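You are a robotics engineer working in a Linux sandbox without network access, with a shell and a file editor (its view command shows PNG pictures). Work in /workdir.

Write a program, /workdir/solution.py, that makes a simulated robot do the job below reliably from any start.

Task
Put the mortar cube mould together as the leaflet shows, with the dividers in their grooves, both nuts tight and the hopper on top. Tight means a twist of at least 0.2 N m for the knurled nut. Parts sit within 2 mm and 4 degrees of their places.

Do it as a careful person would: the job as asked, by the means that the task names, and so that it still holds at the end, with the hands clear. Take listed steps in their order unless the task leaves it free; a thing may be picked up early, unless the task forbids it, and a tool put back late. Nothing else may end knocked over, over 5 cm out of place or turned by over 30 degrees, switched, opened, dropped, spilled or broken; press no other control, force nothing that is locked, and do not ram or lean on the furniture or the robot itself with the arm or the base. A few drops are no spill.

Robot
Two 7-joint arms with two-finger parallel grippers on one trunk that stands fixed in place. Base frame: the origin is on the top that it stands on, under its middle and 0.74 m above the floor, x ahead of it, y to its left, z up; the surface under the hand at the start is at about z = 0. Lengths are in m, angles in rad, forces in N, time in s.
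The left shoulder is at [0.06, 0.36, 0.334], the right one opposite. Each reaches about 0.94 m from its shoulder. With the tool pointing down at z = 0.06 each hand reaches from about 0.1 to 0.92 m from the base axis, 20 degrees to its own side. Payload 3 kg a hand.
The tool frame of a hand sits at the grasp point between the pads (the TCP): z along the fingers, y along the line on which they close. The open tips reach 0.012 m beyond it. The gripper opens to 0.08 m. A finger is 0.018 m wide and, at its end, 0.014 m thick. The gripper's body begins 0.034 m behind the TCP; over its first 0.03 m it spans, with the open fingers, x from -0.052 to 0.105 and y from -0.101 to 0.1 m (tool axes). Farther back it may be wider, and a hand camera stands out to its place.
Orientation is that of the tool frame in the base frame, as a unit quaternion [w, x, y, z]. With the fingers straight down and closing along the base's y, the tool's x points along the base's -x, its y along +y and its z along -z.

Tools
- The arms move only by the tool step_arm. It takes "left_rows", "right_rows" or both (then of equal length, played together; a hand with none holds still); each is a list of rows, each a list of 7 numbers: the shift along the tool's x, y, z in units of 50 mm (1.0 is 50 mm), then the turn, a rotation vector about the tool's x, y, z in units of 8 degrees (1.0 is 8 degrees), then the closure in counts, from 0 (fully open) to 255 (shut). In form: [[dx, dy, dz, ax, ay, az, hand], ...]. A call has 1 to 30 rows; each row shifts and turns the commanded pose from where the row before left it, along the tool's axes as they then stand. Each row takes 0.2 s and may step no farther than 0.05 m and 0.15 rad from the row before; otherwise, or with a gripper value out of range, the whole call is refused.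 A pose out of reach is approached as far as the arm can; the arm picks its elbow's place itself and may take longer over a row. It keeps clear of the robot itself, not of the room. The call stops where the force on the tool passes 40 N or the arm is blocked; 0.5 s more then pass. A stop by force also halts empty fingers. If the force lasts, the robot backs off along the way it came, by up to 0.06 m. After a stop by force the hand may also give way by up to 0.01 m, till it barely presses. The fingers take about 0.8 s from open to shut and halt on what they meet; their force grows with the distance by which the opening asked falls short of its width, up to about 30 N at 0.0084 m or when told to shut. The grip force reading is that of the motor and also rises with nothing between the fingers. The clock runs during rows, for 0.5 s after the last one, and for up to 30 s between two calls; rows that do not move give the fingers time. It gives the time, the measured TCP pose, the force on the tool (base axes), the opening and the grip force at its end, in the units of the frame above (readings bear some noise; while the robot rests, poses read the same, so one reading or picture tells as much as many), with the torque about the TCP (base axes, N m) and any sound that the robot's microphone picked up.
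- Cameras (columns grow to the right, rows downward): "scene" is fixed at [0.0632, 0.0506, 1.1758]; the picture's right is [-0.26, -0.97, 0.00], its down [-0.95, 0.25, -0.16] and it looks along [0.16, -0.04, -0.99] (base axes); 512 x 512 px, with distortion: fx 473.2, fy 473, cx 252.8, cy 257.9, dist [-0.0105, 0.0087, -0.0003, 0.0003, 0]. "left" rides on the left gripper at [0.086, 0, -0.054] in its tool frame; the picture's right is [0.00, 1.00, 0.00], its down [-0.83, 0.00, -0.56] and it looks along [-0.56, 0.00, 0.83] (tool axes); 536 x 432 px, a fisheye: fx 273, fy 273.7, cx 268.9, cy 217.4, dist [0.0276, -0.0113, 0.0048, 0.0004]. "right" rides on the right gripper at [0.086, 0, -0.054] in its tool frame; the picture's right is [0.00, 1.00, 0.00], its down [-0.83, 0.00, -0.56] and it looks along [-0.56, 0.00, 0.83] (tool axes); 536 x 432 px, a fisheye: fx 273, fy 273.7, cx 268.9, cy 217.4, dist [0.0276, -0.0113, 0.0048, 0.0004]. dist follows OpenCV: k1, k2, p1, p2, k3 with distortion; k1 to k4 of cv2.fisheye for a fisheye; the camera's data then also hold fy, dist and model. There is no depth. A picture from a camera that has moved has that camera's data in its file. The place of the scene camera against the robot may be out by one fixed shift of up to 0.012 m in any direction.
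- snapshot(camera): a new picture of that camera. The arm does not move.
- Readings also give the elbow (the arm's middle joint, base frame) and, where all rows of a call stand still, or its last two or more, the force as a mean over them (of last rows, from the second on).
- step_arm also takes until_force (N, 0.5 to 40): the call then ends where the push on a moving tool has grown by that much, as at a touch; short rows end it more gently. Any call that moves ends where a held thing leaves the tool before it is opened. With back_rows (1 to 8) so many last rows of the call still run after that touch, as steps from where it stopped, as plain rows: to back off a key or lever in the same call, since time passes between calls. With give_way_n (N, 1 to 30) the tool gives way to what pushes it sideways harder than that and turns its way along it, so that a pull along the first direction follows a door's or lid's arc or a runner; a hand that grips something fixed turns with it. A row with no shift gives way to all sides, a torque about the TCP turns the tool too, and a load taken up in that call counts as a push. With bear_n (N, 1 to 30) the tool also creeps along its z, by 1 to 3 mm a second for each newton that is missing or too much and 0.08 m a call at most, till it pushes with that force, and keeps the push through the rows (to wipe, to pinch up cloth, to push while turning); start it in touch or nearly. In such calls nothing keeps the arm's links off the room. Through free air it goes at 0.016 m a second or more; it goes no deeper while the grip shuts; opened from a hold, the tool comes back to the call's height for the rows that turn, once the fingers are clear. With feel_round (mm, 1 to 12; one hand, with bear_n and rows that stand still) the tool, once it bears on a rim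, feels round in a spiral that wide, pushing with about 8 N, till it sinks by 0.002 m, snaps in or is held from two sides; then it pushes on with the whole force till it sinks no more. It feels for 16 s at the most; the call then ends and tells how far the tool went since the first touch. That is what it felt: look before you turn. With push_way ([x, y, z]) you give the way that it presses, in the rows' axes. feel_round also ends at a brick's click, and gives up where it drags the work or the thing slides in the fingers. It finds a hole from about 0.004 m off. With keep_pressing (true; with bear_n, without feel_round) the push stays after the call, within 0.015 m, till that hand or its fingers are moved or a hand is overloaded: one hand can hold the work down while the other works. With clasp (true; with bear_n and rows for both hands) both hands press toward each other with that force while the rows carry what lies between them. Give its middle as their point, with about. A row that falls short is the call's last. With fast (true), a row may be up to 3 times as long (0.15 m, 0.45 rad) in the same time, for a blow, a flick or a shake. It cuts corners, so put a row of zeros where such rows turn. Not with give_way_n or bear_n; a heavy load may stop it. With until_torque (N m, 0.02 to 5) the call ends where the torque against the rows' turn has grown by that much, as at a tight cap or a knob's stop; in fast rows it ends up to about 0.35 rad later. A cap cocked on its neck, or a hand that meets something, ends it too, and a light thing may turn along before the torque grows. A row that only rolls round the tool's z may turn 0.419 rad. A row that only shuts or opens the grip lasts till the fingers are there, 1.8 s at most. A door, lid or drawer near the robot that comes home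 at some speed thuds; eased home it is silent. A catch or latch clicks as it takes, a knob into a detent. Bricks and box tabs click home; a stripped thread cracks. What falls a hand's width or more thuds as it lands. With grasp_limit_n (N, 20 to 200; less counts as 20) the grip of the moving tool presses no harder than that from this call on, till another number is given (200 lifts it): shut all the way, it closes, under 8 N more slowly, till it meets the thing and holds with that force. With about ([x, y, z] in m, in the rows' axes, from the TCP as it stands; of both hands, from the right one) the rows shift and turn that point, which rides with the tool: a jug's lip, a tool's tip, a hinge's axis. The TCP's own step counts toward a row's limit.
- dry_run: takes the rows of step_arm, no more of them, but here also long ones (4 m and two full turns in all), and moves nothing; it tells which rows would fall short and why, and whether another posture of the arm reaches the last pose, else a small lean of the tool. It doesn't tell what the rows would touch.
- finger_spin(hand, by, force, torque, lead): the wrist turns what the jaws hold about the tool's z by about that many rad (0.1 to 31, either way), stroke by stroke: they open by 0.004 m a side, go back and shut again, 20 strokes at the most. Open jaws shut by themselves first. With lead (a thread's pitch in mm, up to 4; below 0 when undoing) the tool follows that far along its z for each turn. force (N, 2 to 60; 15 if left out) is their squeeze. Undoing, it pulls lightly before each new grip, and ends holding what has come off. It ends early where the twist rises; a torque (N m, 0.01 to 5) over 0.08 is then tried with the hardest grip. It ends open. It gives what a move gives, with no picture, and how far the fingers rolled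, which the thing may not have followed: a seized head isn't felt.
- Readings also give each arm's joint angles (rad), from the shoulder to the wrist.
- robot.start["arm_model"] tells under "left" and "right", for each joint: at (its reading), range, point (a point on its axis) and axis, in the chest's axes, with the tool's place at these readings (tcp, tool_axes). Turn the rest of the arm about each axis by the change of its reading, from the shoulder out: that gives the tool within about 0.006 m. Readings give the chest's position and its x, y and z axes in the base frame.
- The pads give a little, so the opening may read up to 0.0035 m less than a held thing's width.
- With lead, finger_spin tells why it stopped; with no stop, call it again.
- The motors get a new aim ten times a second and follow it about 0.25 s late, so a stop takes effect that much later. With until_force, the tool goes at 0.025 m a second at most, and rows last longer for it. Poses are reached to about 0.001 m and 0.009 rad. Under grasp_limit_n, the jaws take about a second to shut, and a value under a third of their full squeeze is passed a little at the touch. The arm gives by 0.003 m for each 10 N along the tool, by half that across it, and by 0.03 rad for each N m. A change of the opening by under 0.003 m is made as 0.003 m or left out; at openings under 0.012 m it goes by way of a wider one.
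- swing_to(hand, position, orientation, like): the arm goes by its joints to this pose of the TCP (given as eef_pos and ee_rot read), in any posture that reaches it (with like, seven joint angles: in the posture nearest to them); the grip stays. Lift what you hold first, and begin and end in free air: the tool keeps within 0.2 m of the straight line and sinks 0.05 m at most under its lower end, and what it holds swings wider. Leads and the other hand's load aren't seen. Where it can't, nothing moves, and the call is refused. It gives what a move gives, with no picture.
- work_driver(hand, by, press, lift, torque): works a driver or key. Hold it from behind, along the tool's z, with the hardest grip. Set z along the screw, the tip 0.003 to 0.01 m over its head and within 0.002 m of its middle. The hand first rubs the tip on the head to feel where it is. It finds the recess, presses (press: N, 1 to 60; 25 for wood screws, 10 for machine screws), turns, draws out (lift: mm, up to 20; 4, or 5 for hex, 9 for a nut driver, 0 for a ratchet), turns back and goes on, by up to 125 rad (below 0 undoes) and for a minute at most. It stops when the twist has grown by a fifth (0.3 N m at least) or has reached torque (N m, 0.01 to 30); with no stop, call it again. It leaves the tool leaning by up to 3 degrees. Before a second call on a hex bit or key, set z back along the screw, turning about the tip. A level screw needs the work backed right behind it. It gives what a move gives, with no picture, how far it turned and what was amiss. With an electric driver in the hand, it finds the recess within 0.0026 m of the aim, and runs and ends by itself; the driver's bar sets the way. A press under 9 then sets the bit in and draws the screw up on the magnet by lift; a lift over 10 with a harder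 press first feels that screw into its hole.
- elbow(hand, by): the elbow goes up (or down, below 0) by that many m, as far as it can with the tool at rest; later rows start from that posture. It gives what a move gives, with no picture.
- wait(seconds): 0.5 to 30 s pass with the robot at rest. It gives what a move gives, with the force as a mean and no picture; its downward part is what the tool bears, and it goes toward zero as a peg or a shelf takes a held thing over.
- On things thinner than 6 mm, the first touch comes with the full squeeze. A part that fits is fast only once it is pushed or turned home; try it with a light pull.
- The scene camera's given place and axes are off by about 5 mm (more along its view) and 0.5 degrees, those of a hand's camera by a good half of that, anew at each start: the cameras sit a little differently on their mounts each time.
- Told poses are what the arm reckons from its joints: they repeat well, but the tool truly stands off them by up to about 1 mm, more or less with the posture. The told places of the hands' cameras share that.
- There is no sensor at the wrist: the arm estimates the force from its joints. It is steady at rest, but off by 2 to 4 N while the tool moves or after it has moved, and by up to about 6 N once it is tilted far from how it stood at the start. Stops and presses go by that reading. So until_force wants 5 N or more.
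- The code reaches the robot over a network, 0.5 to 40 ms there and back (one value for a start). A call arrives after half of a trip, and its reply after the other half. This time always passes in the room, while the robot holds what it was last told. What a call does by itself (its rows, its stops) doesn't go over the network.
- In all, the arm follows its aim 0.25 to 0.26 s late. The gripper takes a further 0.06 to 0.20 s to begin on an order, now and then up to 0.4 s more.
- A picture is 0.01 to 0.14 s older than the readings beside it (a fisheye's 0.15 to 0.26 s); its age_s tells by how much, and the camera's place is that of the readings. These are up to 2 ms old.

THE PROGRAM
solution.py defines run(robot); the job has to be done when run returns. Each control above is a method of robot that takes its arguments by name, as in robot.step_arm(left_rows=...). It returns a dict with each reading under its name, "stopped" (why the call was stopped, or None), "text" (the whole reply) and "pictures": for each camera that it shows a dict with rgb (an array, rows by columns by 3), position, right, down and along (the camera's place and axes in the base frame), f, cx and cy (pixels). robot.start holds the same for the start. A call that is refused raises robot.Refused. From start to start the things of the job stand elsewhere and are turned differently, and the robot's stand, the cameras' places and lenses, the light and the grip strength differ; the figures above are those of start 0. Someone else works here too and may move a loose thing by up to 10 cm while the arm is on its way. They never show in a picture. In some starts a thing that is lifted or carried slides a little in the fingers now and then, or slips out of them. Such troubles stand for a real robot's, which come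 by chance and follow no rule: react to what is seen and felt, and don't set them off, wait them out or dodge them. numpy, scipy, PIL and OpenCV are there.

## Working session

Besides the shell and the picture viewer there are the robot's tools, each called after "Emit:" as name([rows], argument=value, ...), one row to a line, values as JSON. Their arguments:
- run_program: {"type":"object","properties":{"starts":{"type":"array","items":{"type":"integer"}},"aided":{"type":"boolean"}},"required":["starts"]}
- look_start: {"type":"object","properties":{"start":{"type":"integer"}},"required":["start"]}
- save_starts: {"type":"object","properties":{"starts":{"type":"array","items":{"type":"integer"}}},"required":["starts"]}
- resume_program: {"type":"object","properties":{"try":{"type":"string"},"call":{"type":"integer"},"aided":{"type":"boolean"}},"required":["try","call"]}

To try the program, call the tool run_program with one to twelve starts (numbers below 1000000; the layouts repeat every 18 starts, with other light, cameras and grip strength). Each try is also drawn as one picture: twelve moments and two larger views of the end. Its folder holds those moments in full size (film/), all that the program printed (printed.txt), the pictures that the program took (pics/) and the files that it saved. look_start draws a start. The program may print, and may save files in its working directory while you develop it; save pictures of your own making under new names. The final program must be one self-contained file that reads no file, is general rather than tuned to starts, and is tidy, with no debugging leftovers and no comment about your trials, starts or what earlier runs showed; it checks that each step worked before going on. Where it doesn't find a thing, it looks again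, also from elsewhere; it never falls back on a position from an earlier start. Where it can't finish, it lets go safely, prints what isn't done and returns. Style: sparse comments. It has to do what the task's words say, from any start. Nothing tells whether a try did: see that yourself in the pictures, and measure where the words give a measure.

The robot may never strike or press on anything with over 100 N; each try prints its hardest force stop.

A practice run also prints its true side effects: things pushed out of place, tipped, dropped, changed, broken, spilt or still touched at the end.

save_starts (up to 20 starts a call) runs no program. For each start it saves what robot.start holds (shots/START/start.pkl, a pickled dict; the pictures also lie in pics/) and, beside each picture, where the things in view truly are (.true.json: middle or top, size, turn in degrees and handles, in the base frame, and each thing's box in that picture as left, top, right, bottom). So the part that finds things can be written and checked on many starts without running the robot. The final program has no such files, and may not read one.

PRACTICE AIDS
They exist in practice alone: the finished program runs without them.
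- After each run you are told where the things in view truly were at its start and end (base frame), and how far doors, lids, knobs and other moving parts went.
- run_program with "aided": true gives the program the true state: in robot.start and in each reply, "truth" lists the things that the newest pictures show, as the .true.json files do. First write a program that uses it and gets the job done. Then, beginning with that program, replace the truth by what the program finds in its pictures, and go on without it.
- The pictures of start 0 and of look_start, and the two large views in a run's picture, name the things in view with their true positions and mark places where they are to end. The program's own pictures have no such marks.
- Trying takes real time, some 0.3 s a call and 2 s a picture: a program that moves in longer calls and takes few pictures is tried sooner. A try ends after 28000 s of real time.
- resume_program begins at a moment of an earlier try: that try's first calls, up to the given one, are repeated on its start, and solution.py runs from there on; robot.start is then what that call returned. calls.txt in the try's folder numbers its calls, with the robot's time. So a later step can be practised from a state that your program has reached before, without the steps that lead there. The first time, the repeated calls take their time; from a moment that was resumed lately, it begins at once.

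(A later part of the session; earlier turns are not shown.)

```bash
cd /workdir && cat src/a_geom.py src/b_shapes.py src/c_view.py
```

```text
"""Assembles the six-gang mortar cube mould with two arms and their hand cameras."""
import itertools

import cv2
import numpy as np
from scipy.optimize import least_squares
from scipy.spatial import cKDTree
from scipy.spatial.transform import Rotation

MM = 1e-3
DEG = np.pi / 180
HANDS = ("left", "right")


# ---------------------------------------------------------------- frames

def rot(v):
    return cv2.Rodrigues(np.array(v, float))[0]


def rotvec(R):
    return Rotation.from_matrix(R[:3, :3]).as_rotvec()


def frame(p=(0, 0, 0), R=None):
    T = np.eye(4)
    T[:3, 3] = p
    if R is not None:
        T[:3, :3] = R
    return T


def flat(x, y, z=0.0, yaw=0.0):
    return frame((x, y, z), rot((0, 0, yaw)))


def inv(T):
    return frame(-T[:3, :3].T @ T[:3, 3], T[:3, :3].T)


def apply(T, P):
    return np.asarray(P, float) @ T[:3, :3].T + T[:3, 3]


def nudge(v):
    return frame(v[:3], rot(v[3:]))


def shifted(T, d):
    return frame(d) @ T


def raised(T, dz):
    return frame((0, 0, dz)) @ T


def yaw_of(T):
    return np.arctan2(T[1, 0], T[0, 0])


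def tilt_of(T):
    return np.arccos(np.clip(T[2, 2], -1, 1))


def levelled(T, z):
    return flat(*T[:2, 3], z, yaw_of(T))


def wrap(a, period=2 * np.pi):
    return (a + period / 2) % period - period / 2


def apart(A, B):
    return np.linalg.norm(A[:3, 3] - B[:3, 3]), np.linalg.norm(rotvec(A[:3, :3].T @ B[:3, :3]))


def between(A, B, s):
    turn = rotvec(A[:3, :3].T @ B[:3, :3])
    return frame(A[:3, 3] + s * (B[:3, 3] - A[:3, 3]), A[:3, :3] @ rot(s * turn))


def unit(v):
    return v / (np.linalg.norm(v, axis=-1, keepdims=True) + 1e-12)


HALF_TURN = flat(0, 0, 0, np.pi)
DOWN = frame(R=np.diag([-1.0, 1.0, -1.0]))


def pitched(a):
    return frame(R=rot((0, a, 0)))


class Shape:
    """Boxes (for sight lines and clearance) and edges (for fitting) of a rigid thing, given in mm."""

    def __init__(self, spacing=2.0):
        self.spacing = spacing
        self.boxes = np.zeros((0, 2, 3))
        self.points = np.zeros((0, 3))
        self.tangents = np.zeros((0, 3))
        self.edge_ids = np.zeros(0, int)
        self.radii = np.zeros(0)
        self.hull = None

    def bounds(self):
        return self.extent() if self.hull is None else self.hull

    def extent(self):
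        return np.array([[self.boxes[:, 0].min(0), self.boxes[:, 1].max(0)]])

    def join(self, other, T):
        """Takes in another shape whose frame T lies square to this one's."""
        self.boxes = np.concatenate([self.boxes, np.sort(apply(T, other.boxes), axis=1)])
        self.points = np.vstack([self.points, apply(T, other.points)])
        self.tangents = np.vstack([self.tangents, other.tangents @ T[:3, :3].T])
        self.edge_ids = np.r_[self.edge_ids, other.edge_ids + self.edge_ids.max(initial=-1) + 1]
        self.radii = np.r_[self.radii, other.radii]

    def box(self, x, y, z):
        corners = np.sort(np.array([x, y, z], float).T, axis=0) * MM
        self.boxes = np.concatenate([self.boxes, corners[None]])

    def _add(self, points, tangents, radius=0.0):
        n = len(points)
        self.points = np.vstack([self.points, points * MM])
        self.tangents = np.vstack([self.tangents, unit(np.broadcast_to(tangents, (n, 3)))])
        self.edge_ids = np.r_[self.edge_ids, np.full(n, self.edge_ids.max(initial=-1) + 1)]
        self.radii = np.r_[self.radii, np.full(n, radius * MM)]

    def line(self, a, b, radius=0.0):
        a, b = np.array(a, float), np.array(b, float)
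        n = max(1, int(np.linalg.norm(b - a) / self.spacing - 0.37))
        self._add(a + np.outer((np.arange(n) + 1) / (n + 1), b - a), b - a, radius)

    def loop(self, outline, z):
        for a, b in zip(outline, outline[1:] + outline[:1]):
            self.line((*a, z), (*b, z))

    def prism(self, outline, z0, z1):
        self.loop(outline, z0)
        self.loop(outline, z1)
        for p in outline:
            self.line((*p, z0), (*p, z1))

    def ring(self, x, y, z, r):
        n = max(14, int(2 * np.pi * r / self.spacing))
        a = np.arange(n) * 2 * np.pi / n
        self._add(np.c_[x + r * np.cos(a), y + r * np.sin(a), np.full(n, z)],
                  np.c_[-np.sin(a), np.cos(a), np.zeros(n)])

    def rod(self, x, y, z0, z1, r):
        for side in (r, -r):
            self.line((x, y, z0), (x, y, z1), side)

    def outline_from(self, eye):
        """Edge points, with those of round rods moved to the outline seen from eye."""
        sight = self.points - eye
        return self.points + self.radii[:, None] * unit(np.cross(self.tangents, sight))


def rectangle(a, b):
    return [(a, b), (-a, b), (-a, -b), (a, -b)]


def hidden_by(boxes, T, eye, P, shrink=0.25 * MM):
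    """Which points lie behind one of the boxes, whose frame is T."""
    back = inv(T)
    e = apply(back, eye)
    d = (apply(back, P) - e).T
    d = (1 / np.where(np.abs(d) < 1e-9, 1e-9, d)).astype(np.float32)
    low, high = (boxes[:, 0] + shrink - e).astype(np.float32), (boxes[:, 1] - shrink - e).astype(np.float32)
    near, far = 0, 1
    for k in range(3):
        t0, t1 = low[:, k, None] * d[k], high[:, k, None] * d[k]
        near, far = np.maximum(near, np.minimum(t0, t1)), np.minimum(far, np.maximum(t0, t1))
    return (near < far).any(0)


# ---------------------------------------------------------------- the kit and the hand, in mm

PLATE = 15
STUD_X, STUD_TOP, DOWEL_Y, DOWEL_TOP = 98, 76, 54, 28
WALL_HEIGHT = 40
GROOVES = (-72, -24, 24, 72)
RACK_SLOTS = (-57, -19, 19, 57)
RACK_FLOOR = 6
SHEET = (420, 297)
SHEET_LEAN = 54 * DEG


def base_shape():
    s = Shape()
    s.box((-118.9, 118.9), (-74.2, 74.2), (0, PLATE))
    s.loop(rectangle(118.9, 74.2), PLATE)
    s.loop(rectangle(119.6, 74.8), 0.3)
    for x in (STUD_X, -STUD_X):
        s.rod(x, 0, PLATE + 1, STUD_TOP - 1, 2.85)
        s.box((x - 2.1, x + 2.1), (-2.1, 2.1), (PLATE, STUD_TOP))
        for y in (DOWEL_Y, -DOWEL_Y):
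            s.rod(x, y, PLATE, DOWEL_TOP - 3, 2.9)
            s.ring(x, y, DOWEL_TOP, 1.7)
            s.box((x - 2, x + 2), (y - 2, y + 2), (PLATE, DOWEL_TOP - 2))
    s.hull = s.boxes + np.array([[-1, -1, 0], [1, 1, 0]]) * MM
    return s


def wall_shape(two_sided):
    s = Shape()
    face = [(-109, 7)] + [p for g in GROOVES for p in ((g - 4.45, 7), (g - 4.45, 4), (g + 4.45, 4), (g + 4.45, 7))]
    face.append((109, 7))
    s.prism(face + ([(-x, -y) for x, y in face] if two_sided else [(109, -7), (-109, -7)]), 0, WALL_HEIGHT)
    s.box((-109, 109), (-4 if two_sided else -7, 4), (0, WALL_HEIGHT))
    for a, b in zip([-109] + [g + 4.45 for g in GROOVES], [g - 4.45 for g in GROOVES] + [109]):
        s.box((a, b), (-7, 7), (0, WALL_HEIGHT))
    for x in (STUD_X, -STUD_X):
        s.ring(x, 0, WALL_HEIGHT, 3.25)
    return s


def divider_shape():
    s = Shape(1.5)
    s.box((-22.3, 22.3), (-3.85, 3.85), (0, 40))
    s.prism(rectangle(22.3, 3.85), 0, 40)
    return s


def rack_shape():
    s = Shape()
    s.box((-29.8, 29.8), (-77.9, 77.9), (0, RACK_FLOOR))
    s.loop(rectangle(29.8, 77.9), 0)
    for a, b in zip([-77.9] + [y + 4.5 for y in RACK_SLOTS], [y - 4.5 for y in RACK_SLOTS] + [77.9]):
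        s.box((-29.8, 29.8), (a, b), (0, 18))
        s.loop([(29.8, a), (29.8, b), (-29.8, b), (-29.8, a)], 18)
    return s


def clamp_shape():
    s = Shape()
    s.box((-68.3, 68.3), (-10, 10), (8, 18))
    s.loop(rectangle(68.3, 10), 18)
    s.ring(0, 0, 18, 3.25)
    for p in rectangle(68.3, 10):
        s.line((*p, 0), (*p, 18))
    for e in (1, -1):
        s.box((e * 62.3, e * 68.3), (-10, 10), (0, 18))
        s.line((-62.3, e * 10, 8), (62.3, e * 10, 8))
        s.loop([(e * 62.3, 10), (e * 68.3, 10), (e * 68.3, -10), (e * 62.3, -10)], 0)
    s.hull = s.boxes
    return s


def nut_shape():
    s, r = Shape(1.5), 13.2
    s.ring(0, 0, 17, r - 0.3)
    s.ring(0, 0, 0.3, r - 0.3)
    s.ring(0, 0, 17, 3)
    s.rod(0, 0, 1, 16, r)
    for a in np.arange(15, 90, 15) * DEG:
        x, y = (r - 0.3) * np.cos(a), (r - 0.3) * np.sin(a)
        s.box((-x, x), (-y, y), (0.3, 17))
    return s


def hopper_shape():
    s = Shape()
    s.prism(rectangle(71, 50), 10, 39)
    s.prism(rectangle(68.1, 47), 7, 39)
    s.loop(rectangle(83, 64.7), 10)
    for e in (1, -1):
        s.box((e * 68.1, e * 71), (-50, 50), (7, 39))
        s.box((-71, 71), (e * 47, e * 50), (7, 39))
        s.box((e * 68.1, e * 83), (-64.7, 64.7), (7, 10))
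        s.box((-83, 83), (e * 47, e * 64.7), (7, 10))
        s.box((-83, 83), (e * 62.5, e * 64.7), (0, 10))
        s.line((-83, e * 65.3, 0), (83, e * 65.3, 0))
        s.line((e * 83, -62, 7), (e * 83, 62, 7))
    s.hull = s.boxes
    return s


def leaflet_shape():
    """The sheet on its stand: x runs from its foot to the back; the stand is taken as stairs."""
    s = Shape(4.0)
    w, back, top = SHEET[0] / 2, SHEET[1] * np.cos(SHEET_LEAN), SHEET[1] * np.sin(SHEET_LEAN)
    corners = [(0, -w, 3), (0, w, 3), (back, w, top + 3), (back, -w, top + 3)]
    for a, b in zip(corners, corners[1:] + corners[:1]):
        s.line(a, b)
    for k in np.arange(1, 12) / 12:
        s.box((k * back + 4, back), (-w + 2, w - 2), (0, k * top))
    return s


SHAPES = {"base": base_shape(), "middle wall": wall_shape(True), "side wall": wall_shape(False),
          "divider": divider_shape(), "rack": rack_shape(), "clamp bar": clamp_shape(), "nut": nut_shape(),
          "hopper": hopper_shape(), "leaflet": leaflet_shape()}


def boxes_of(*rows):
    s = Shape()
    for row in rows:
        s.box(*row)
    return s.boxes


# A finger from its pad outward: half width, from and to along the closing line, from and to along the tool.
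FINGER = [(9, 0, 15, -12, 12), (10, 6, 22, -24, -4), (11, 10, 28, -40, -18), (11, 0, 28, -40, -32)]
PALM = boxes_of(((-32, 29), (-104, 104), (-110, -35)))
HAND = boxes_of(((-33, 33), (-103, 103), (-110, -34)), ((-53, 0), (-22, 22), (-90, -34)),
                ((62, 106), (-22, 22), (-85, -34)), ((30, 70), (-10, 10), (-100, -55)))
MAST = boxes_of(((-52, 52), (-52, 52), (0, 105)), ((-115, 78), (-32, 32), (95, 138)),
                ((-55, 28), (-28, 28), (130, 300)), ((-95, -5), (-28, 28), (300, 500)),
                ((-180, -45), (-35, 35), (500, 1000)))
PEDESTAL = boxes_of(((-150, 45), (-96, 96), (0, 16)), ((-135, 55), (-72, 72), (0, 95)))
LEAFLET_SHEET = boxes_of(((0, SHEET[1] + 4), (-SHEET[0] / 2 - 2, SHEET[0] / 2 + 2), (-60, 3)))
LEAFLET_STAND = boxes_of(((120, 260), (-SHEET[0] / 2, SHEET[0] / 2), (0, 170)))
ROOM_WALL = boxes_of(((0, 500), (-2000, 2000), (-500, 2000)))


# ---------------------------------------------------------------- pictures and edge fitting

class Thing:
    """A shape at a pose: in the base frame, or in the tool frame of the hand that holds it."""

    def __init__(self, kind, pose, shape=None):
        self.kind, self.pose = kind, pose
        self.shape = shape or SHAPES[kind]
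        self.hand = None
        self.seat = None

    @property
    def xy(self):
        return self.pose[:2, 3]


def finger_boxes(opening, margin=0.0):
    fingers = Shape()
    for s in (1, -1):
        for x, y0, y1, z0, z1 in FINGER:
            inner = opening / MM / 2 + y0 - (margin if y0 else 0)
            fingers.box((-x - margin, x + margin), (s * inner, s * (opening / MM / 2 + y1 + margin)),
                        (z0, z1 + margin))
    return fingers.boxes


class View:
    """A picture, its camera and what of the robot is in the way."""

    def __init__(self, picture, trim, bench, tool, opening, balls):
        self.rgb = np.asarray(picture["rgb"]).astype(np.float32)
        self.smooth = cv2.GaussianBlur(np.sqrt(self.rgb + 8) * 20, (0, 0), 0.6)
        self.focal = np.array([picture["f"], picture.get("fy", picture["f"])])
        self.centre = np.array([picture["cx"], picture["cy"]])
        self.dist = np.array(picture.get("dist", np.zeros(5)), float)
        self.fisheye = picture.get("model") == "fisheye"
        u, _, vt = np.linalg.svd(np.array([picture["right"], picture["down"], picture["along"]]).T)
        self.told = frame(picture["position"], u @ vt)
        self.trim, self.bench, self.tool, self.opening = trim, bench, tool, opening
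        self.free = self._free_pixels(balls)

    @property
    def pose(self):
        return self.told @ self.trim

    @property
    def eye(self):
        return self.pose[:3, 3]

    def _free_pixels(self, balls):
        h, w = self.rgb.shape[:2]
        free = np.zeros((h, w), np.uint8)
        free[3:-3, 3:-3] = 1
        if self.fisheye:
            v, u = np.mgrid[:h, :w]
            free[np.hypot(u - w / 2, v - h / 2) > 0.535 * w] = 0
        if balls is not None:
            sight = apply(inv(self.pose), balls[:, :3])
            reach = np.linalg.norm(sight, axis=1)
            for uv, z, d, r in zip(self.project(balls[:, :3]), sight[:, 2], reach, balls[:, 3]):
                if z > 0.15 * d and d > r and np.abs(uv).max() < 3000:
                    size = self.focal[0] * np.arcsin(r / d) * (1.12 if self.fisheye else (d / z) ** 2)
                    cv2.circle(free, (int(uv[0]), int(uv[1])), int(size), 0, -1)
        return free

    def project(self, P):
        C = apply(inv(self.pose), P)
        k = self.dist
        if self.fisheye:
            r = np.hypot(C[..., 0], C[..., 1]) + 1e-12
            a = np.minimum(np.arctan2(r, C[..., 2]), 1.6)
            b = a * a
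            xy = C[..., :2] * (a * (1 + b * (k[0] + b * (k[1] + b * (k[2] + b * k[3])))) / r)[..., None]
        else:
            xy = C[..., :2] / np.maximum(C[..., 2:], 1e-3)
            b = np.minimum((xy * xy).sum(-1, keepdims=True), 1.5)
            xy = xy * (1 + b * (k[0] + b * k[1]))
        return xy * self.focal + self.centre

    def shows(self, P, uv=None):
        """Which points fall on the picture with no part of the robot before them."""
        uv = self.project(P) if uv is None else uv
        h, w = self.free.shape
        u, v = np.clip(uv[:, 0], 0, w - 1).astype(int), np.clip(uv[:, 1], 0, h - 1).astype(int)
        ok = self.free[v, u] > 0
        if self.tool is not None and ok.any():
            boxes = np.concatenate([finger_boxes(self.opening, 1.5), PALM])
            ok[ok] = ~hidden_by(boxes, self.tool, self.eye, P[ok], 0)
        return ok

    def sample(self, uv, image=None):
        image = self.smooth if image is None else image
        return cv2.remap(image, uv.astype(np.float32), None, cv2.INTER_CUBIC, borderMode=cv2.BORDER_REPLICATE)

    def place(self, thing):
        return self.tool @ thing.pose if thing.hand else thing.pose


class Edges:
    """The edges of a thing that a view should show, and the picture's steps across them."""

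    STEP = 0.5

    def __init__(self, view, thing, others=(), reach=4.0, crowd=2.5):
        self.view, self.thing = view, thing
        T, shape = view.place(thing), thing.shape
        local = shape.outline_from(apply(inv(T), view.eye))
        P = apply(T, local)
        uv = view.project(P)
        keep = np.flatnonzero(view.shows(P, uv))
        for other in [thing] + [o for o in others if o is not thing]:
            if len(keep) and len(other.shape.boxes) and (view.tool is not None or not other.hand):
                shrink = 0.25 * MM if other is thing else 0.1 * MM
                keep = keep[~hidden_by(other.shape.boxes, view.place(other), view.eye, P[keep], shrink)]
        along = (view.project(P[keep] + shape.tangents[keep] @ T[:3, :3].T * 1e-4) - uv[keep]) * 1e4
        length = np.linalg.norm(along, axis=1) * shape.spacing * MM
        along = unit(along)
        normal = along[:, ::-1] * (1, -1)
        good = length > 0.25
        if len(keep) > 1 and crowd:
            i, j = cKDTree(uv[keep]).query_pairs(crowd + min(np.median(length), 6) / 2, output_type="ndarray").T
            gap = uv[keep][j] - uv[keep][i]
            ids = shape.edge_ids[keep]
            across = np.abs((gap * normal[i]).sum(1))
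            close = (ids[i] != ids[j]) & (np.abs((along[i] * along[j]).sum(1)) > 0.9) & (across < crowd) & (across > 0.7)
            good[i[close]] = good[j[close]] = False
        self.index = keep[good]
        self.local, self.uv, self.normal = local[self.index], uv[self.index], normal[good]
        self.length = np.minimum(length[good], 4.0)
        self.offsets = np.arange(-reach - 1, reach + 1.01, self.STEP)
        self.strength = np.zeros((len(self.index), len(self.offsets)))
        if len(self.index):
            across = self.uv[:, None] + self.offsets[None, :, None] * self.normal[:, None]
            colour = sum(view.sample(across + s * along[good][:, None]) for s in (-1.2, 0, 1.2)) / 3
            slope = np.gradient(colour, self.STEP, axis=1)
            grey = slope.mean(2, keepdims=True)
            self.strength = np.sqrt(grey[..., 0] ** 2 + 3 * ((slope - grey) ** 2).mean(2))

    def __len__(self):
        return len(self.index)

    def jacobian(self):
        """Shift of each point across its edge, per step of the thing (own axes) and of the camera."""
        view, T = self.view, self.view.place(self.thing)
        P = apply(T, self.local)
        grad = np.stack([((view.project(P + e * 1e-5) - self.uv) * self.normal).sum(1) for e in np.eye(3)], 1) * 1e5
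        own, cam = grad @ T[:3, :3], grad @ view.pose[:3, :3]
        return (np.c_[own, np.cross(self.local, own)],
                -np.c_[cam, np.cross(apply(inv(view.pose), P), cam)])

    def peaks(self, count=3):
        s = self.strength
        a, b, c = s[:, :-2], s[:, 1:-1], s[:, 2:]
        height = np.where((b > a) & (b >= c) & (b > EDGE_FLOOR), b, 0)
        best = np.argsort(-height, axis=1)[:, :count]
        at = self.offsets[1:-1] + self.STEP * 0.5 * (a - c) / np.minimum(a - 2 * b + c, -1e-6)
        return np.take_along_axis(at, best, 1), np.take_along_axis(height, best, 1)

    def support(self, tolerance=1.0):
        """Length in pixels of the edges that are found where they should be."""
        if not len(self):
            return 0.0
        at, height = self.peaks()
        return float(self.length[((np.abs(at) < tolerance) & (height > 1.3 * EDGE_FLOOR)).any(1)].sum())


EDGE_FLOOR = 2.0


def support(views, thing, others=(), tolerance=1.0):
    """The share of a thing's edges that the views show in place, and their whole length in pixels."""
    edges = [Edges(v, thing, others, 2.5) for v in views]
    total = sum(e.length.sum() for e in edges)
    return sum(e.support(tolerance) for e in edges) / max(total, 1.0), total


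def search(views, thing, others, steps, reach):
    """Moves a thing by the one of the steps (six numbers each, own axes) that lays it on most edges."""
    score = np.zeros(len(steps))
    for view in views:
        e = Edges(view, thing, others, reach)
        if not len(e):
            continue
        rows = np.arange(len(e))[::max(1, len(e) // 250)]
        s = e.strength[rows]
        s = s / (s + 6)
        s = s - cv2.blur(s, (13, 1))
        s = cv2.blur(s, (3, 1))
        s[:, [0, -1]] = 0
        at = (steps @ e.jacobian()[0][rows].T - e.offsets[0]) / e.STEP
        at = np.clip(np.rint(at), 0, len(e.offsets) - 1).astype(int)
        score += s[np.arange(len(rows)), at] @ e.length[rows] * len(e) / len(rows)
    size = np.linalg.norm(steps / (np.abs(steps).max(0) + 1e-9), axis=1)
    thing.pose = thing.pose @ nudge(steps[np.argmax(score * (1 - 0.03 * size ** 2) - 1e-6 * size)])


def grid(*axes):
    """All steps within (range, pitch) on each of six axes; None keeps an axis still."""
    lines = [np.arange(-round(a[0] / a[1]), round(a[0] / a[1]) + 1) * a[1] if a else [0.0] for a in axes]
    return np.stack(np.meshgrid(*lines, indexing="ij"), -1).reshape(-1, 6)


def fit(views, free, others=(), trim_sigma=None, widths=(2.5, 1.5, 1.0)):
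    """Lays the edges of things on the pictures' edges; free lists (thing, six standard deviations).

    With trim_sigma, the mount of the views' camera is fitted as well. Returns the covariance."""
    sigma = np.concatenate([s for _, s in free] + [np.zeros(6) if trim_sigma is None else trim_sigma])
    prior = 1 / np.maximum(sigma, 1e-9) ** 2
    scene = list(others) + [t for t, _ in free if t not in others]
    moved = np.zeros(len(sigma))
    H = np.diag(prior)
    for width in widths:
        rows = []
        for view, (k, (thing, _)) in itertools.product(views, enumerate(free)):
            e = Edges(view, thing, scene, 1.5 * width + 1)
            if len(e):
                J = np.zeros((len(e), len(sigma)))
                J[:, 6 * k:6 * k + 6], J[:, -6:] = e.jacobian()
                rows.append((J, *e.peaks(), e.length / 6))
        if not rows:
            break
        J, at, height, length = (np.concatenate(part) for part in zip(*rows))
        step = np.zeros(len(sigma))
        for scale in width * np.array([1, 1, 0.8, 0.8, 0.6, 0.6, 0.6]):
            miss = at - (J @ step)[:, None]
            weight = height / (height + 6) / (1 + (miss / scale) ** 2) ** 2
            pick = np.arange(len(J)), np.argmax(weight, axis=1)
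            w = weight[pick] * length
            H = J.T @ (J * w[:, None]) + np.diag(prior)
            step = np.linalg.solve(H, J.T @ (w * at[pick]) - prior * moved)
        moved += step
        for k, (thing, _) in enumerate(free):
            thing.pose = thing.pose @ nudge(step[6 * k:6 * k + 6])
        if trim_sigma is not None:
            views[0].trim[:] = views[0].trim @ nudge(step[-6:])
    return np.linalg.inv(H)
```

```bash
cd /workdir && cat src/c_viewfind.py src/d_arm.py
```

```text
# ---------------------------------------------------------------- finding things by colour and outline

def ramp(x, zero, one):
    return np.clip((x - zero) / (one - zero), 0, 1)


def shade(name, colour):
    """How well colours fit a material; they come as logarithms against the bench's colour."""
    light, red, yellow = colour.mean(-1), colour[..., 0] - colour[..., 1], colour[..., 1] - colour[..., 2]
    blue = ramp(-red - yellow, 0.3, 0.6)
    return {"red": ramp(red - 0.5 * np.maximum(yellow, 0), 0.15, 0.4),
            "blue": blue,
            "brass": ramp(yellow, 0.15, 0.35) * ramp(light, -0.7, 0.1),
            "wood": ramp(yellow, 0.06, 0.18),
            "steel": ramp(-red - yellow, 0.05, 0.16) * (1 - blue) * ramp(light, -0.9, -0.5),
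            "white": ramp(light, 0.15, 0.5) * ramp(yellow + red, 0.15, 0.0) * (1 - blue)}[name]


# Seen from above: material, height, half sizes of the patch and of its hole, width of the band round it (mm).
LOOKS = {"leaflet": ("white", 8, (12, 208), None, 24), "base": ("steel", 15, (119, 74), None, 12),
         "hopper": ("blue", 14, (83, 65), (64, 43), 12), "rack": ("wood", 18, (30, 78), None, 12),
         "middle wall": ("white", 40, (109, 7), None, 10), "side wall": ("white", 40, (109, 7), None, 10),
         "clamp bar": ("red", 18, (68, 10), None, 10), "nut": ("brass", 17, (11, 11), None, 12),
         "divider": ("brass", 46, (22, 4), None, 9)}
CELL = 3 * MM


def behind_sheet(leaflet, eye, P):
    back = inv(leaflet.pose @ pitched(-SHEET_LEAN))
    e, p = apply(back, eye), apply(back, P)
    hit = e + (p - e) * (e[2] / np.maximum(e[2] - p[:, 2], 1e-6))[:, None]
    return (p[:, 2] < 0) & (np.abs(hit[:, 1]) < SHEET[0] * MM / 2) & (hit[:, 0] > 0) & (hit[:, 0] < SHEET[1] * MM)


def overhead(views, xs, ys, z, leaflet=None):
    """The colours on a level grid, each from the views that look most steeply at it; and where they are known."""
    P = np.stack(np.broadcast_arrays(xs[None], ys[:, None], z), -1).reshape(-1, 3)
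    colour, weight = np.zeros((len(P), 3)), np.zeros(len(P))
    for view in views:
        steep = unit(view.eye - P)[:, 2]
        i = np.flatnonzero(steep > 0.55)
        if leaflet:
            i = i[~behind_sheet(leaflet, view.eye, P[i])]
        uv = view.project(P[i])
        ok = view.shows(P[i], uv)
        i, uv = i[ok], np.rint(uv[ok]).astype(int)
        w = steep[i] ** 16 / view.eye[2] ** 2
        colour[i] += w[:, None] * np.log((view.rgb[uv[:, 1], uv[:, 0]] + 4) / (view.bench + 4))
        weight[i] += w
    shape = len(ys), len(xs)
    return (colour / (weight[:, None] + 1e-12)).reshape(*shape, 3), (weight > 0).reshape(shape)


def summit(a, b, c):
    return 0.5 * (a - c) / np.minimum(a - 2 * b + c, -1e-6)


def square(xy, reach):
    return [(v - reach, v + reach) for v in xy]


def patches(views, look, area, leaflet=None, count=12, turns=(0, np.pi / 2)):
    """Places (score, x, y, yaw) within the area where a patch stands out from the band round it."""
    material, height, half, hole, band = look
    size = int((np.hypot(*half) + band) * MM / CELL) + 2
    (x0, x1), (y0, y1) = area
    xs, ys = np.arange(x0 - size * CELL, x1 + size * CELL, CELL), np.arange(y0 - size * CELL, y1 + size * CELL, CELL)
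    colour, known = overhead(views, xs, ys, height * MM, leaflet)
    value, known = (shade(material, colour) * known).astype(np.float32), known.astype(np.float32)
    if look is LOOKS["leaflet"]:
        value = cv2.morphologyEx(value, cv2.MORPH_CLOSE, np.ones((9, 45), np.uint8).T)
    u, v = np.meshgrid(*[np.arange(-size, size + 1) * CELL / MM] * 2)
    best, best_yaw = np.zeros(value.shape), np.zeros(value.shape)
    n = int(turns[1] * max(half) / 7)
    for yaw in turns[0] + np.arange(-n, n + 1) * turns[1] / (n + 0.5):
        a, b = u * np.cos(yaw) + v * np.sin(yaw), v * np.cos(yaw) - u * np.sin(yaw)
        out = np.maximum(np.abs(a) - half[0], np.abs(b) - half[1])
        if hole:
            out = np.maximum(out, -np.maximum(np.abs(a) - hole[0], np.abs(b) - hole[1]))
        inside, around = ramp(out, 1.5, -1.5) * (out > -20), ramp(out, 0, 3) * (out < band)
        if look is LOOKS["leaflet"]:
            around = around * (a < half[0])
        elif half[0] > 4 * half[1]:
            around = around * np.where(np.abs(b) < half[1], 3, 1)
        inside, around = inside / inside.sum(), around / around.sum()
        score = cv2.filter2D(value, -1, (inside - around).astype(np.float32), borderType=cv2.BORDER_CONSTANT)
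        best_yaw[score > best] = yaw
        best = np.maximum(best, score)
    peak = (best >= cv2.dilate(best, np.ones((9, 9)))) & (best > 0.15)
    rows, columns = np.array(np.nonzero(peak[size:-size, size:-size])) + size
    order = np.argsort(-best[rows, columns])[:count]
    return [(best[i, j], xs[j] + CELL * summit(*best[i, j - 1:j + 2]), ys[i] + CELL * summit(*best[i - 1:i + 2, j]),
             best_yaw[i, j]) for i, j in zip(rows[order], columns[order])]


def bench_colour(views):
    x, y = np.meshgrid(np.arange(0.1, 0.45, 0.01), np.arange(-0.45, 0.5, 0.01))
    P = np.c_[x.ravel(), y.ravel(), np.zeros(x.size)]
    seen = [view.project(P)[view.shows(P)].astype(int) for view in views]
    return np.median(np.concatenate([view.rgb[uv[:, 1], uv[:, 0]] for view, uv in zip(views, seen)]), 0)


KIT = {"leaflet": 1, "base": 1, "hopper": 1, "rack": 2, "middle wall": 3, "clamp bar": 2, "nut": 2, "divider": 8}
BENCH = ((-0.14, 0.8), (-0.8, 0.92))
ON_BENCH = np.array([6 * MM, 6 * MM, 0, 0, 0, 4 * DEG])
TRIM = np.array([3 * MM, 3 * MM, 5 * MM] + [0.3 * DEG] * 3)


def steepest(views, thing, count):
    """The views that show a thing best."""
    def worth(view):
        sight = view.eye - thing.pose[:3, 3]
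        corners = apply(thing.pose, thing.shape.points[::len(thing.shape.points) // 20 + 1])
        return view.shows(corners).mean() * unit(sight)[2] ** 3 / np.linalg.norm(sight)
    return [v for w, v in sorted(((worth(v), v) for v in views), key=lambda pair: -pair[0])[:count] if w > 0]


def lay_on(views, thing, others, span=8 * MM, turn=4 * DEG):
    """Finds the exact place of a thing that stands level and is known roughly."""
    if not views:
        return
    size = np.abs(thing.shape.bounds()[..., :2]).max()
    pixel = min(np.linalg.norm(v.eye - thing.pose[:3, 3]) / v.focal[0] for v in views)
    turn = 0 if thing.kind == "nut" else turn
    while span > 1.5 * pixel:
        pitch = max(0.7 * pixel, span / 8)
        steps = grid((span, pitch), (span, pitch), None, None, None, (turn, max(pitch / size, turn / 8)) if turn else None)
        search(views, thing, others, steps, min(40, (span + turn * size) / pixel + 3))
        span, turn = span / 3, turn / 3
    fit(views, [(thing, ON_BENCH * (1, 1, 1, 1, 1, turn > 0))], others)


def rough_trim(views, things, leaflet):
    """Corrects a camera's mount so that its views agree on where the patches of colour are."""
    rows = []
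    for (k, thing), view in itertools.product(enumerate(things), views):
        look = LOOKS[thing.kind]
        outline = apply(thing.pose, [(x * MM, y * MM, 0.02) for x, y in rectangle(*look[2])])
        if unit(view.eye - outline)[:, 2].min() > 0.7 and view.shows(outline).all():
            for score, x, y, _ in patches([view], look, square(thing.xy, 0.015), leaflet, 1, (yaw_of(thing.pose), 0.08)):
                if score > 0.5:
                    rows.append((k, view.told, unit(apply(inv(view.pose), (x, y, look[1] * MM))), look[1] * MM))
    if len(rows) < 8:
        return
    index, told, sight, height = (np.array(column) for column in zip(*rows))

    def misses(v):
        cameras = told @ nudge(v * TRIM)
        way = np.einsum("nij,nj->ni", cameras[:, :3, :3], sight)
        xy = cameras[:, :2, 3] + way[:, :2] * ((height - cameras[:, 2, 3]) / way[:, 2])[:, None]
        same = index[:, None] == index
        return np.r_[(xy - same @ xy / same.sum(1)[:, None]).ravel() / (1.5 * MM), v]

    views[0].trim[:] = nudge(least_squares(misses, np.zeros(6), loss="soft_l1").x * TRIM)


def tell_wall(views, wall):
    """How plainly the +y and the -y face of a wall show grooves."""
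    depth = np.zeros(2)
    for (side, y), view in itertools.product(enumerate((5.3, -5.3)), views):
        for sign, places in ((1, GROOVES), (-1, (-86, -48, 0, 48, 86))):
            P = apply(view.place(wall), np.array([(x, v, WALL_HEIGHT) for x in places for v in (y, 0)]) * MM)
            grey = view.sample(view.project(P)[None])[0].mean(1)
            seen = view.shows(P).reshape(-1, 2).all(1)
            if seen.any():
                depth[side] += sign * np.mean((grey[1::2] - grey[::2])[seen]) / len(views)
    return depth


def label_contrast(views, base, others):
    """How much the middle of the base's -y face outshines its flanks, as a weighted sum over the views."""
    x = np.arange(-70, 71, 2.0)
    P = apply(base, np.array([(u, -75, z) for z in (6, 8, 10) for u in x]) * MM)
    middle, flanks = np.tile(np.abs(x) < 33, 3), np.tile(np.abs(x) > 41, 3)
    total = 0.0
    for view in views:
        sight = view.eye - P.mean(0)
        weight = -unit(sight) @ base[:3, 1] / np.linalg.norm(sight)
        seen = view.shows(P)
        for other in others:
            seen &= ~hidden_by(other.shape.boxes, other.pose, view.eye, P)
        if weight > 0.8 and seen.mean() > 0.8:
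            grey = view.sample(view.project(P)[None])[0].mean(1)
            total += weight ** 2 * (np.log(grey[middle & seen].mean() / grey[flanks & seen].mean()) - 0.05)
    return total


def overlap(a, b):
    if {a.kind, b.kind} == {"divider", "rack"}:
        return False
    other = Obstacles()
    other.add(b.shape.extent() * (1, 1, 10), levelled(b.pose, 0), 0)
    return other.to_boxes(a.shape.extent() * (1, 1, 10), levelled(a.pose, 0)[None])[0] < -3 * MM


def spot(kind, views, area, things, count):
    """Up to count things of a kind that stand in the area, apart from the things known."""
    leaflet = next((t for t in things if t.kind == "leaflet"), None)
    slots = [t.pose @ frame((0, y * MM, RACK_FLOOR * MM)) for t in things if t.kind == "rack" for y in RACK_SLOTS]
    found, robot = [], Obstacles()
    for boxes, y in ((MAST[:1], 0), (PEDESTAL, 0.36), (PEDESTAL, -0.36)):
        robot.add(boxes, flat(0.06 * (y != 0), y), 0)
    for score, x, y, yaw in patches(views, LOOKS[kind], area, leaflet, 3 * count + 6,
                                    (0, 0.7 if kind == "leaflet" else np.pi / 2)):
        thing = Thing(kind, flat(x, y, 0, yaw))
        if kind == "leaflet":
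            thing.pose = thing.pose @ frame((-0.012, 0, 0))
        if kind == "divider":
            thing.pose = next((T for T in slots if np.linalg.norm(T[:2, 3] - (x, y)) < 0.014), thing.pose)
        free = robot.to_boxes(thing.shape.extent(), thing.pose[None])[0] > -0.012
        if score > 0.45 and free and len(found) < count and not any(overlap(thing, t) for t in things + found if t is not leaflet):
            found.append(thing)
    return found


# ---------------------------------------------------------------- arm kinematics and clearance

UPPER_ARM = np.array([0.0825, 0, 0.316])
FOREARM = np.array([-0.0825, 0, 0.384])
WRIST = np.array([-0.088, 0, 0.207])
# Balls round the links of the right arm, stretched upright: link, place from its joint, radius.
LINK_BALLS = np.array([
    (0, -0.005, 0, -0.28, 0.08), (0, -0.085, 0, -0.275, 0.075), (0, 0, 0, -0.22, 0.062),
    (1, 0, 0, -0.17, 0.058), (1, 0, 0, -0.12, 0.058), (1, 0, -0.03, -0.06, 0.058), (1, 0, -0.07, 0, 0.06),
    (2, 0, 0, 0, 0.06), (2, 0, 0.07, 0, 0.06), (2, 0, 0.03, 0.06, 0.058), (2, 0, 0, 0.12, 0.058),
    (3, 0, 0, 0.18, 0.058), (3, 0.01, 0.01, 0.24, 0.058), (3, 0.08, 0.055, 0.316, 0.057),
    (4, 0, -0.055, 0, 0.057), (4, 0, 0, 0, 0.057), (4, -0.07, -0.01, 0.07, 0.06),
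    (5, 0, 0, -0.24, 0.058), (5, 0, 0.04, -0.18, 0.052), (5, 0, 0.08, -0.13, 0.04), (5, 0, 0.09, -0.07, 0.04),
    (5, 0, 0.07, 0, 0.057),
    (6, 0, 0, 0, 0.052), (6, -0.088, 0, -0.03, 0.05), (6, -0.088, 0, 0.02, 0.048), (6, -0.088, 0, 0.07, 0.048),
    (7, 0, -0.07, -0.06, 0.042), (7, 0, 0, -0.065, 0.052), (7, 0, 0.07, -0.06, 0.042), (7, 0.085, 0, -0.055, 0.03),
    (7, 0, -0.06, -0.12, 0.03), (7, 0, -0.04, -0.01, 0.025), (7, 0, 0.04, -0.01, 0.025)])
LINK = LINK_BALLS[:, 0].astype(int)


def turns(axis, a):
    c, s = np.cos(a), np.sin(a)
    R = np.zeros(np.shape(a) + (3, 3))
    i, j = (axis + 1) % 3, (axis + 2) % 3
    R[..., axis, axis], R[..., i, i], R[..., j, j], R[..., j, i], R[..., i, j] = 1, c, c, s, -s
    return R


class Chain:
    """Kinematics of one arm; the left one is the mirror image of the right."""

    def __init__(self, model, chest):
        self.shoulder = np.array(model["point"][0]) + chest
        self.mirror = np.array([1, -1 if self.shoulder[1] > 0 else 1, 1])
        self.low, self.high = np.array(model["range"]).T

    def links(self, q):
        """Origins (n, 8, 3) and axes (n, 8, 3, 3) of the pedestal and the links; the last is the tool."""
        q = np.atleast_2d(q)
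        R = [np.broadcast_to(np.eye(3), (len(q), 3, 3))]
        for k in range(7):
            R.append(R[-1] @ turns(1 if k % 2 else 2, q[:, k]))
        elbow = R[3] @ UPPER_ARM
        wrist = elbow + R[4] @ FOREARM
        origins = np.stack([0 * elbow] * 4 + [elbow, wrist, wrist, wrist + R[6] @ WRIST], 1)
        return origins * self.mirror + self.shoulder, np.stack(R, 1) * np.outer(self.mirror, self.mirror)

    def tools(self, q):
        p, R = self.links(q)
        T = np.tile(np.eye(4), (len(p), 1, 1))
        T[:, :3, 3], T[:, :3, :3] = p[:, 7], R[:, 7]
        return T

    def balls(self, q):
        p, R = self.links(q)
        centres = p[:, LINK] + np.einsum("nkij,kj->nki", R[:, LINK], LINK_BALLS[:, 1:4] * self.mirror)
        return np.concatenate([centres, np.broadcast_to(LINK_BALLS[:, 4:], centres.shape[:2] + (1,))], 2)

    def slack(self, q):
        return np.minimum(q - self.low, self.high - q)

    def postures(self, T):
        """Postures that reach a tool pose, spread over the arm's freedom."""
        q7 = np.tile(np.arange(self.low[6], self.high[6], 0.03), 2)
        R6 = (T[:3, :3] * np.outer(self.mirror, self.mirror)) @ turns(2, -q7)
        wrist = (T[:3, 3] - self.shoulder) * self.mirror - R6 @ WRIST
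        a, b = np.linalg.norm(UPPER_ARM), np.linalg.norm(FOREARM)
        with np.errstate(invalid="ignore"):
            q4 = (np.arccos(((wrist ** 2).sum(1) - a * a - b * b) / (2 * a * b))
                  + np.arcsin(UPPER_ARM[0] / a) - np.arcsin(FOREARM[0] / b))
            v4 = turns(1, -q4) @ UPPER_ARM + FOREARM
            v6 = np.einsum("nji,nj->ni", R6, wrist)
            q5 = np.arcsin(-v6[:, 1] / v4[:, 0])
        q5[len(q5) // 2:] = wrap(np.pi - q5[len(q5) // 2:])
        q6 = wrap(np.arctan2(v4[:, 0] * np.cos(q5), v4[:, 2]) - np.arctan2(v6[:, 0], v6[:, 2]) - 1.3) + 1.3
        R3 = R6 @ turns(1, -q6) @ turns(2, -q5) @ turns(1, -q4)
        q1, q3 = np.arctan2(R3[:, 1, 2], R3[:, 0, 2]), np.arctan2(R3[:, 2, 1], -R3[:, 2, 0])
        q2 = np.arccos(np.clip(R3[:, 2, 2], -1, 1))
        q = np.r_[np.c_[q1, q2, q3, q4, q5, q6, q7], np.c_[wrap(q1 + np.pi), -q2, wrap(q3 + np.pi), q4, q5, q6, q7]]
        return q[(self.slack(q) > 0.02).all(1)]

    def follow(self, q, T, pull=None):
        """Takes postures to a nearby tool pose by the least motion; also tells which of them arrive."""
        q = np.array(q, float, ndmin=2)
        for step in range(14):
            p, R = self.links(q)
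            axes = np.stack([R[:, k + 1, :, 1 if k % 2 else 2] * (1 if k % 2 else self.mirror[1]) for k in range(7)], 1)
            pivots = np.concatenate([p[:, 1:7], p[:, 7:]], 1)
            J = np.concatenate([np.cross(axes, p[:, 7:] - pivots), 0.3 * axes], 2).transpose(0, 2, 1)
            turn = Rotation.from_matrix(T[:3, :3] @ R[:, 7].transpose(0, 2, 1)).as_rotvec()
            miss = np.c_[T[:3, 3] - p[:, 7], 0.3 * turn]
            size = np.linalg.norm(miss, axis=1)
            if size.max() < 2e-4 and (pull is None or step > 6):
                break
            miss *= np.minimum(1, 0.04 / (size + 1e-9))[:, None]
            drift = 0 * q if pull is None or step > 6 else np.clip(0.5 * (pull - q), -0.25, 0.25)
            miss -= np.einsum("nij,nj->ni", J, drift)
            gain = np.linalg.solve(J @ J.transpose(0, 2, 1) + 1e-5 * np.eye(6), miss[..., None])
            q = np.clip(q + drift + (J.transpose(0, 2, 1) @ gain)[..., 0], self.low, self.high)
        return q, size < 5e-4


class Obstacles:
    """Turned boxes, each with the room that has to be left round it."""

    def __init__(self):
        self.centres, self.axes = np.zeros((0, 3)), np.zeros((0, 3, 3))
        self.halves, self.margins = np.zeros((0, 3)), np.zeros(0)

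    def add(self, boxes, T, margin):
        self.centres = np.r_[self.centres, apply(T, boxes.mean(1))]
        self.axes = np.r_[self.axes, np.tile(T[:3, :3], (len(boxes), 1, 1))]
        self.halves = np.r_[self.halves, (boxes[:, 1] - boxes[:, 0]) / 2]
        self.margins = np.r_[self.margins, np.full(len(boxes), margin)]

    def to_balls(self, balls):
        """The gap left by each row of balls."""
        local = np.einsum("nkmi,mij->nkmj", balls[:, :, None, :3] - self.centres, self.axes, optimize=True)
        gap = np.linalg.norm(np.maximum(np.abs(local) - self.halves, 0), axis=3)
        return (gap - balls[:, :, 3:] - self.margins).min((1, 2), initial=1.0)

    def to_boxes(self, boxes, poses):
        """The gap left by the boxes at each of the poses, by separating axes."""
        R = poses[:, :3, :3]
        mid, half = boxes.mean(1), (boxes[:, 1] - boxes[:, 0]) / 2
        offset = self.centres - (np.einsum("nij,kj->nki", R, mid) + poses[:, None, :3, 3])[:, :, None]
        span = (np.einsum("nij,kj->nki", np.abs(R), half)[:, :, None]
                + np.einsum("mij,mj->mi", np.abs(self.axes), self.halves))
        n, k, m = np.nonzero((np.abs(offset) - span).max(3) < 0.05)
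        t = np.einsum("pi,pij->pj", offset[n, k, m], R[n])
        B = np.einsum("pia,pij->paj", self.axes[m], R[n])
        A = np.broadcast_to(np.eye(3), B.shape)
        L = np.concatenate([A, B, np.cross(A[:, :, None], B[:, None]).reshape(-1, 9, 3)], 1)
        size = np.linalg.norm(L, axis=2)
        gap = (np.abs(np.einsum("pli,pi->pl", L, t)) - np.einsum("pli,pi->pl", np.abs(L), half[k])
               - np.einsum("pla,pa->pl", np.abs(np.einsum("pli,pai->pla", L, B)), self.halves[m]))
        gap = np.where(size > 1e-3, gap / np.maximum(size, 1e-3), -1).max(1, initial=-1) - self.margins[m]
        least = np.full(len(poses), 0.04)
        np.minimum.at(least, n, gap)
        return least


def ball_gaps(a, b):
    return (np.linalg.norm(a[:, :, None, :3] - b[:, None, :, :3], axis=3) - a[:, :, None, 3] - b[:, None, :, 3]).min((1, 2))


def boxes_to_balls(boxes, poses, balls):
    local = np.einsum("nki,nij->nkj", balls[..., :3] - poses[:, None, :3, 3], poses[:, :3, :3])[:, :, None]
    gap = np.linalg.norm(np.maximum(np.maximum(boxes[:, 0] - local, local - boxes[:, 1]), 0), axis=3)
    return (gap - balls[..., 3:]).min((1, 2))
```

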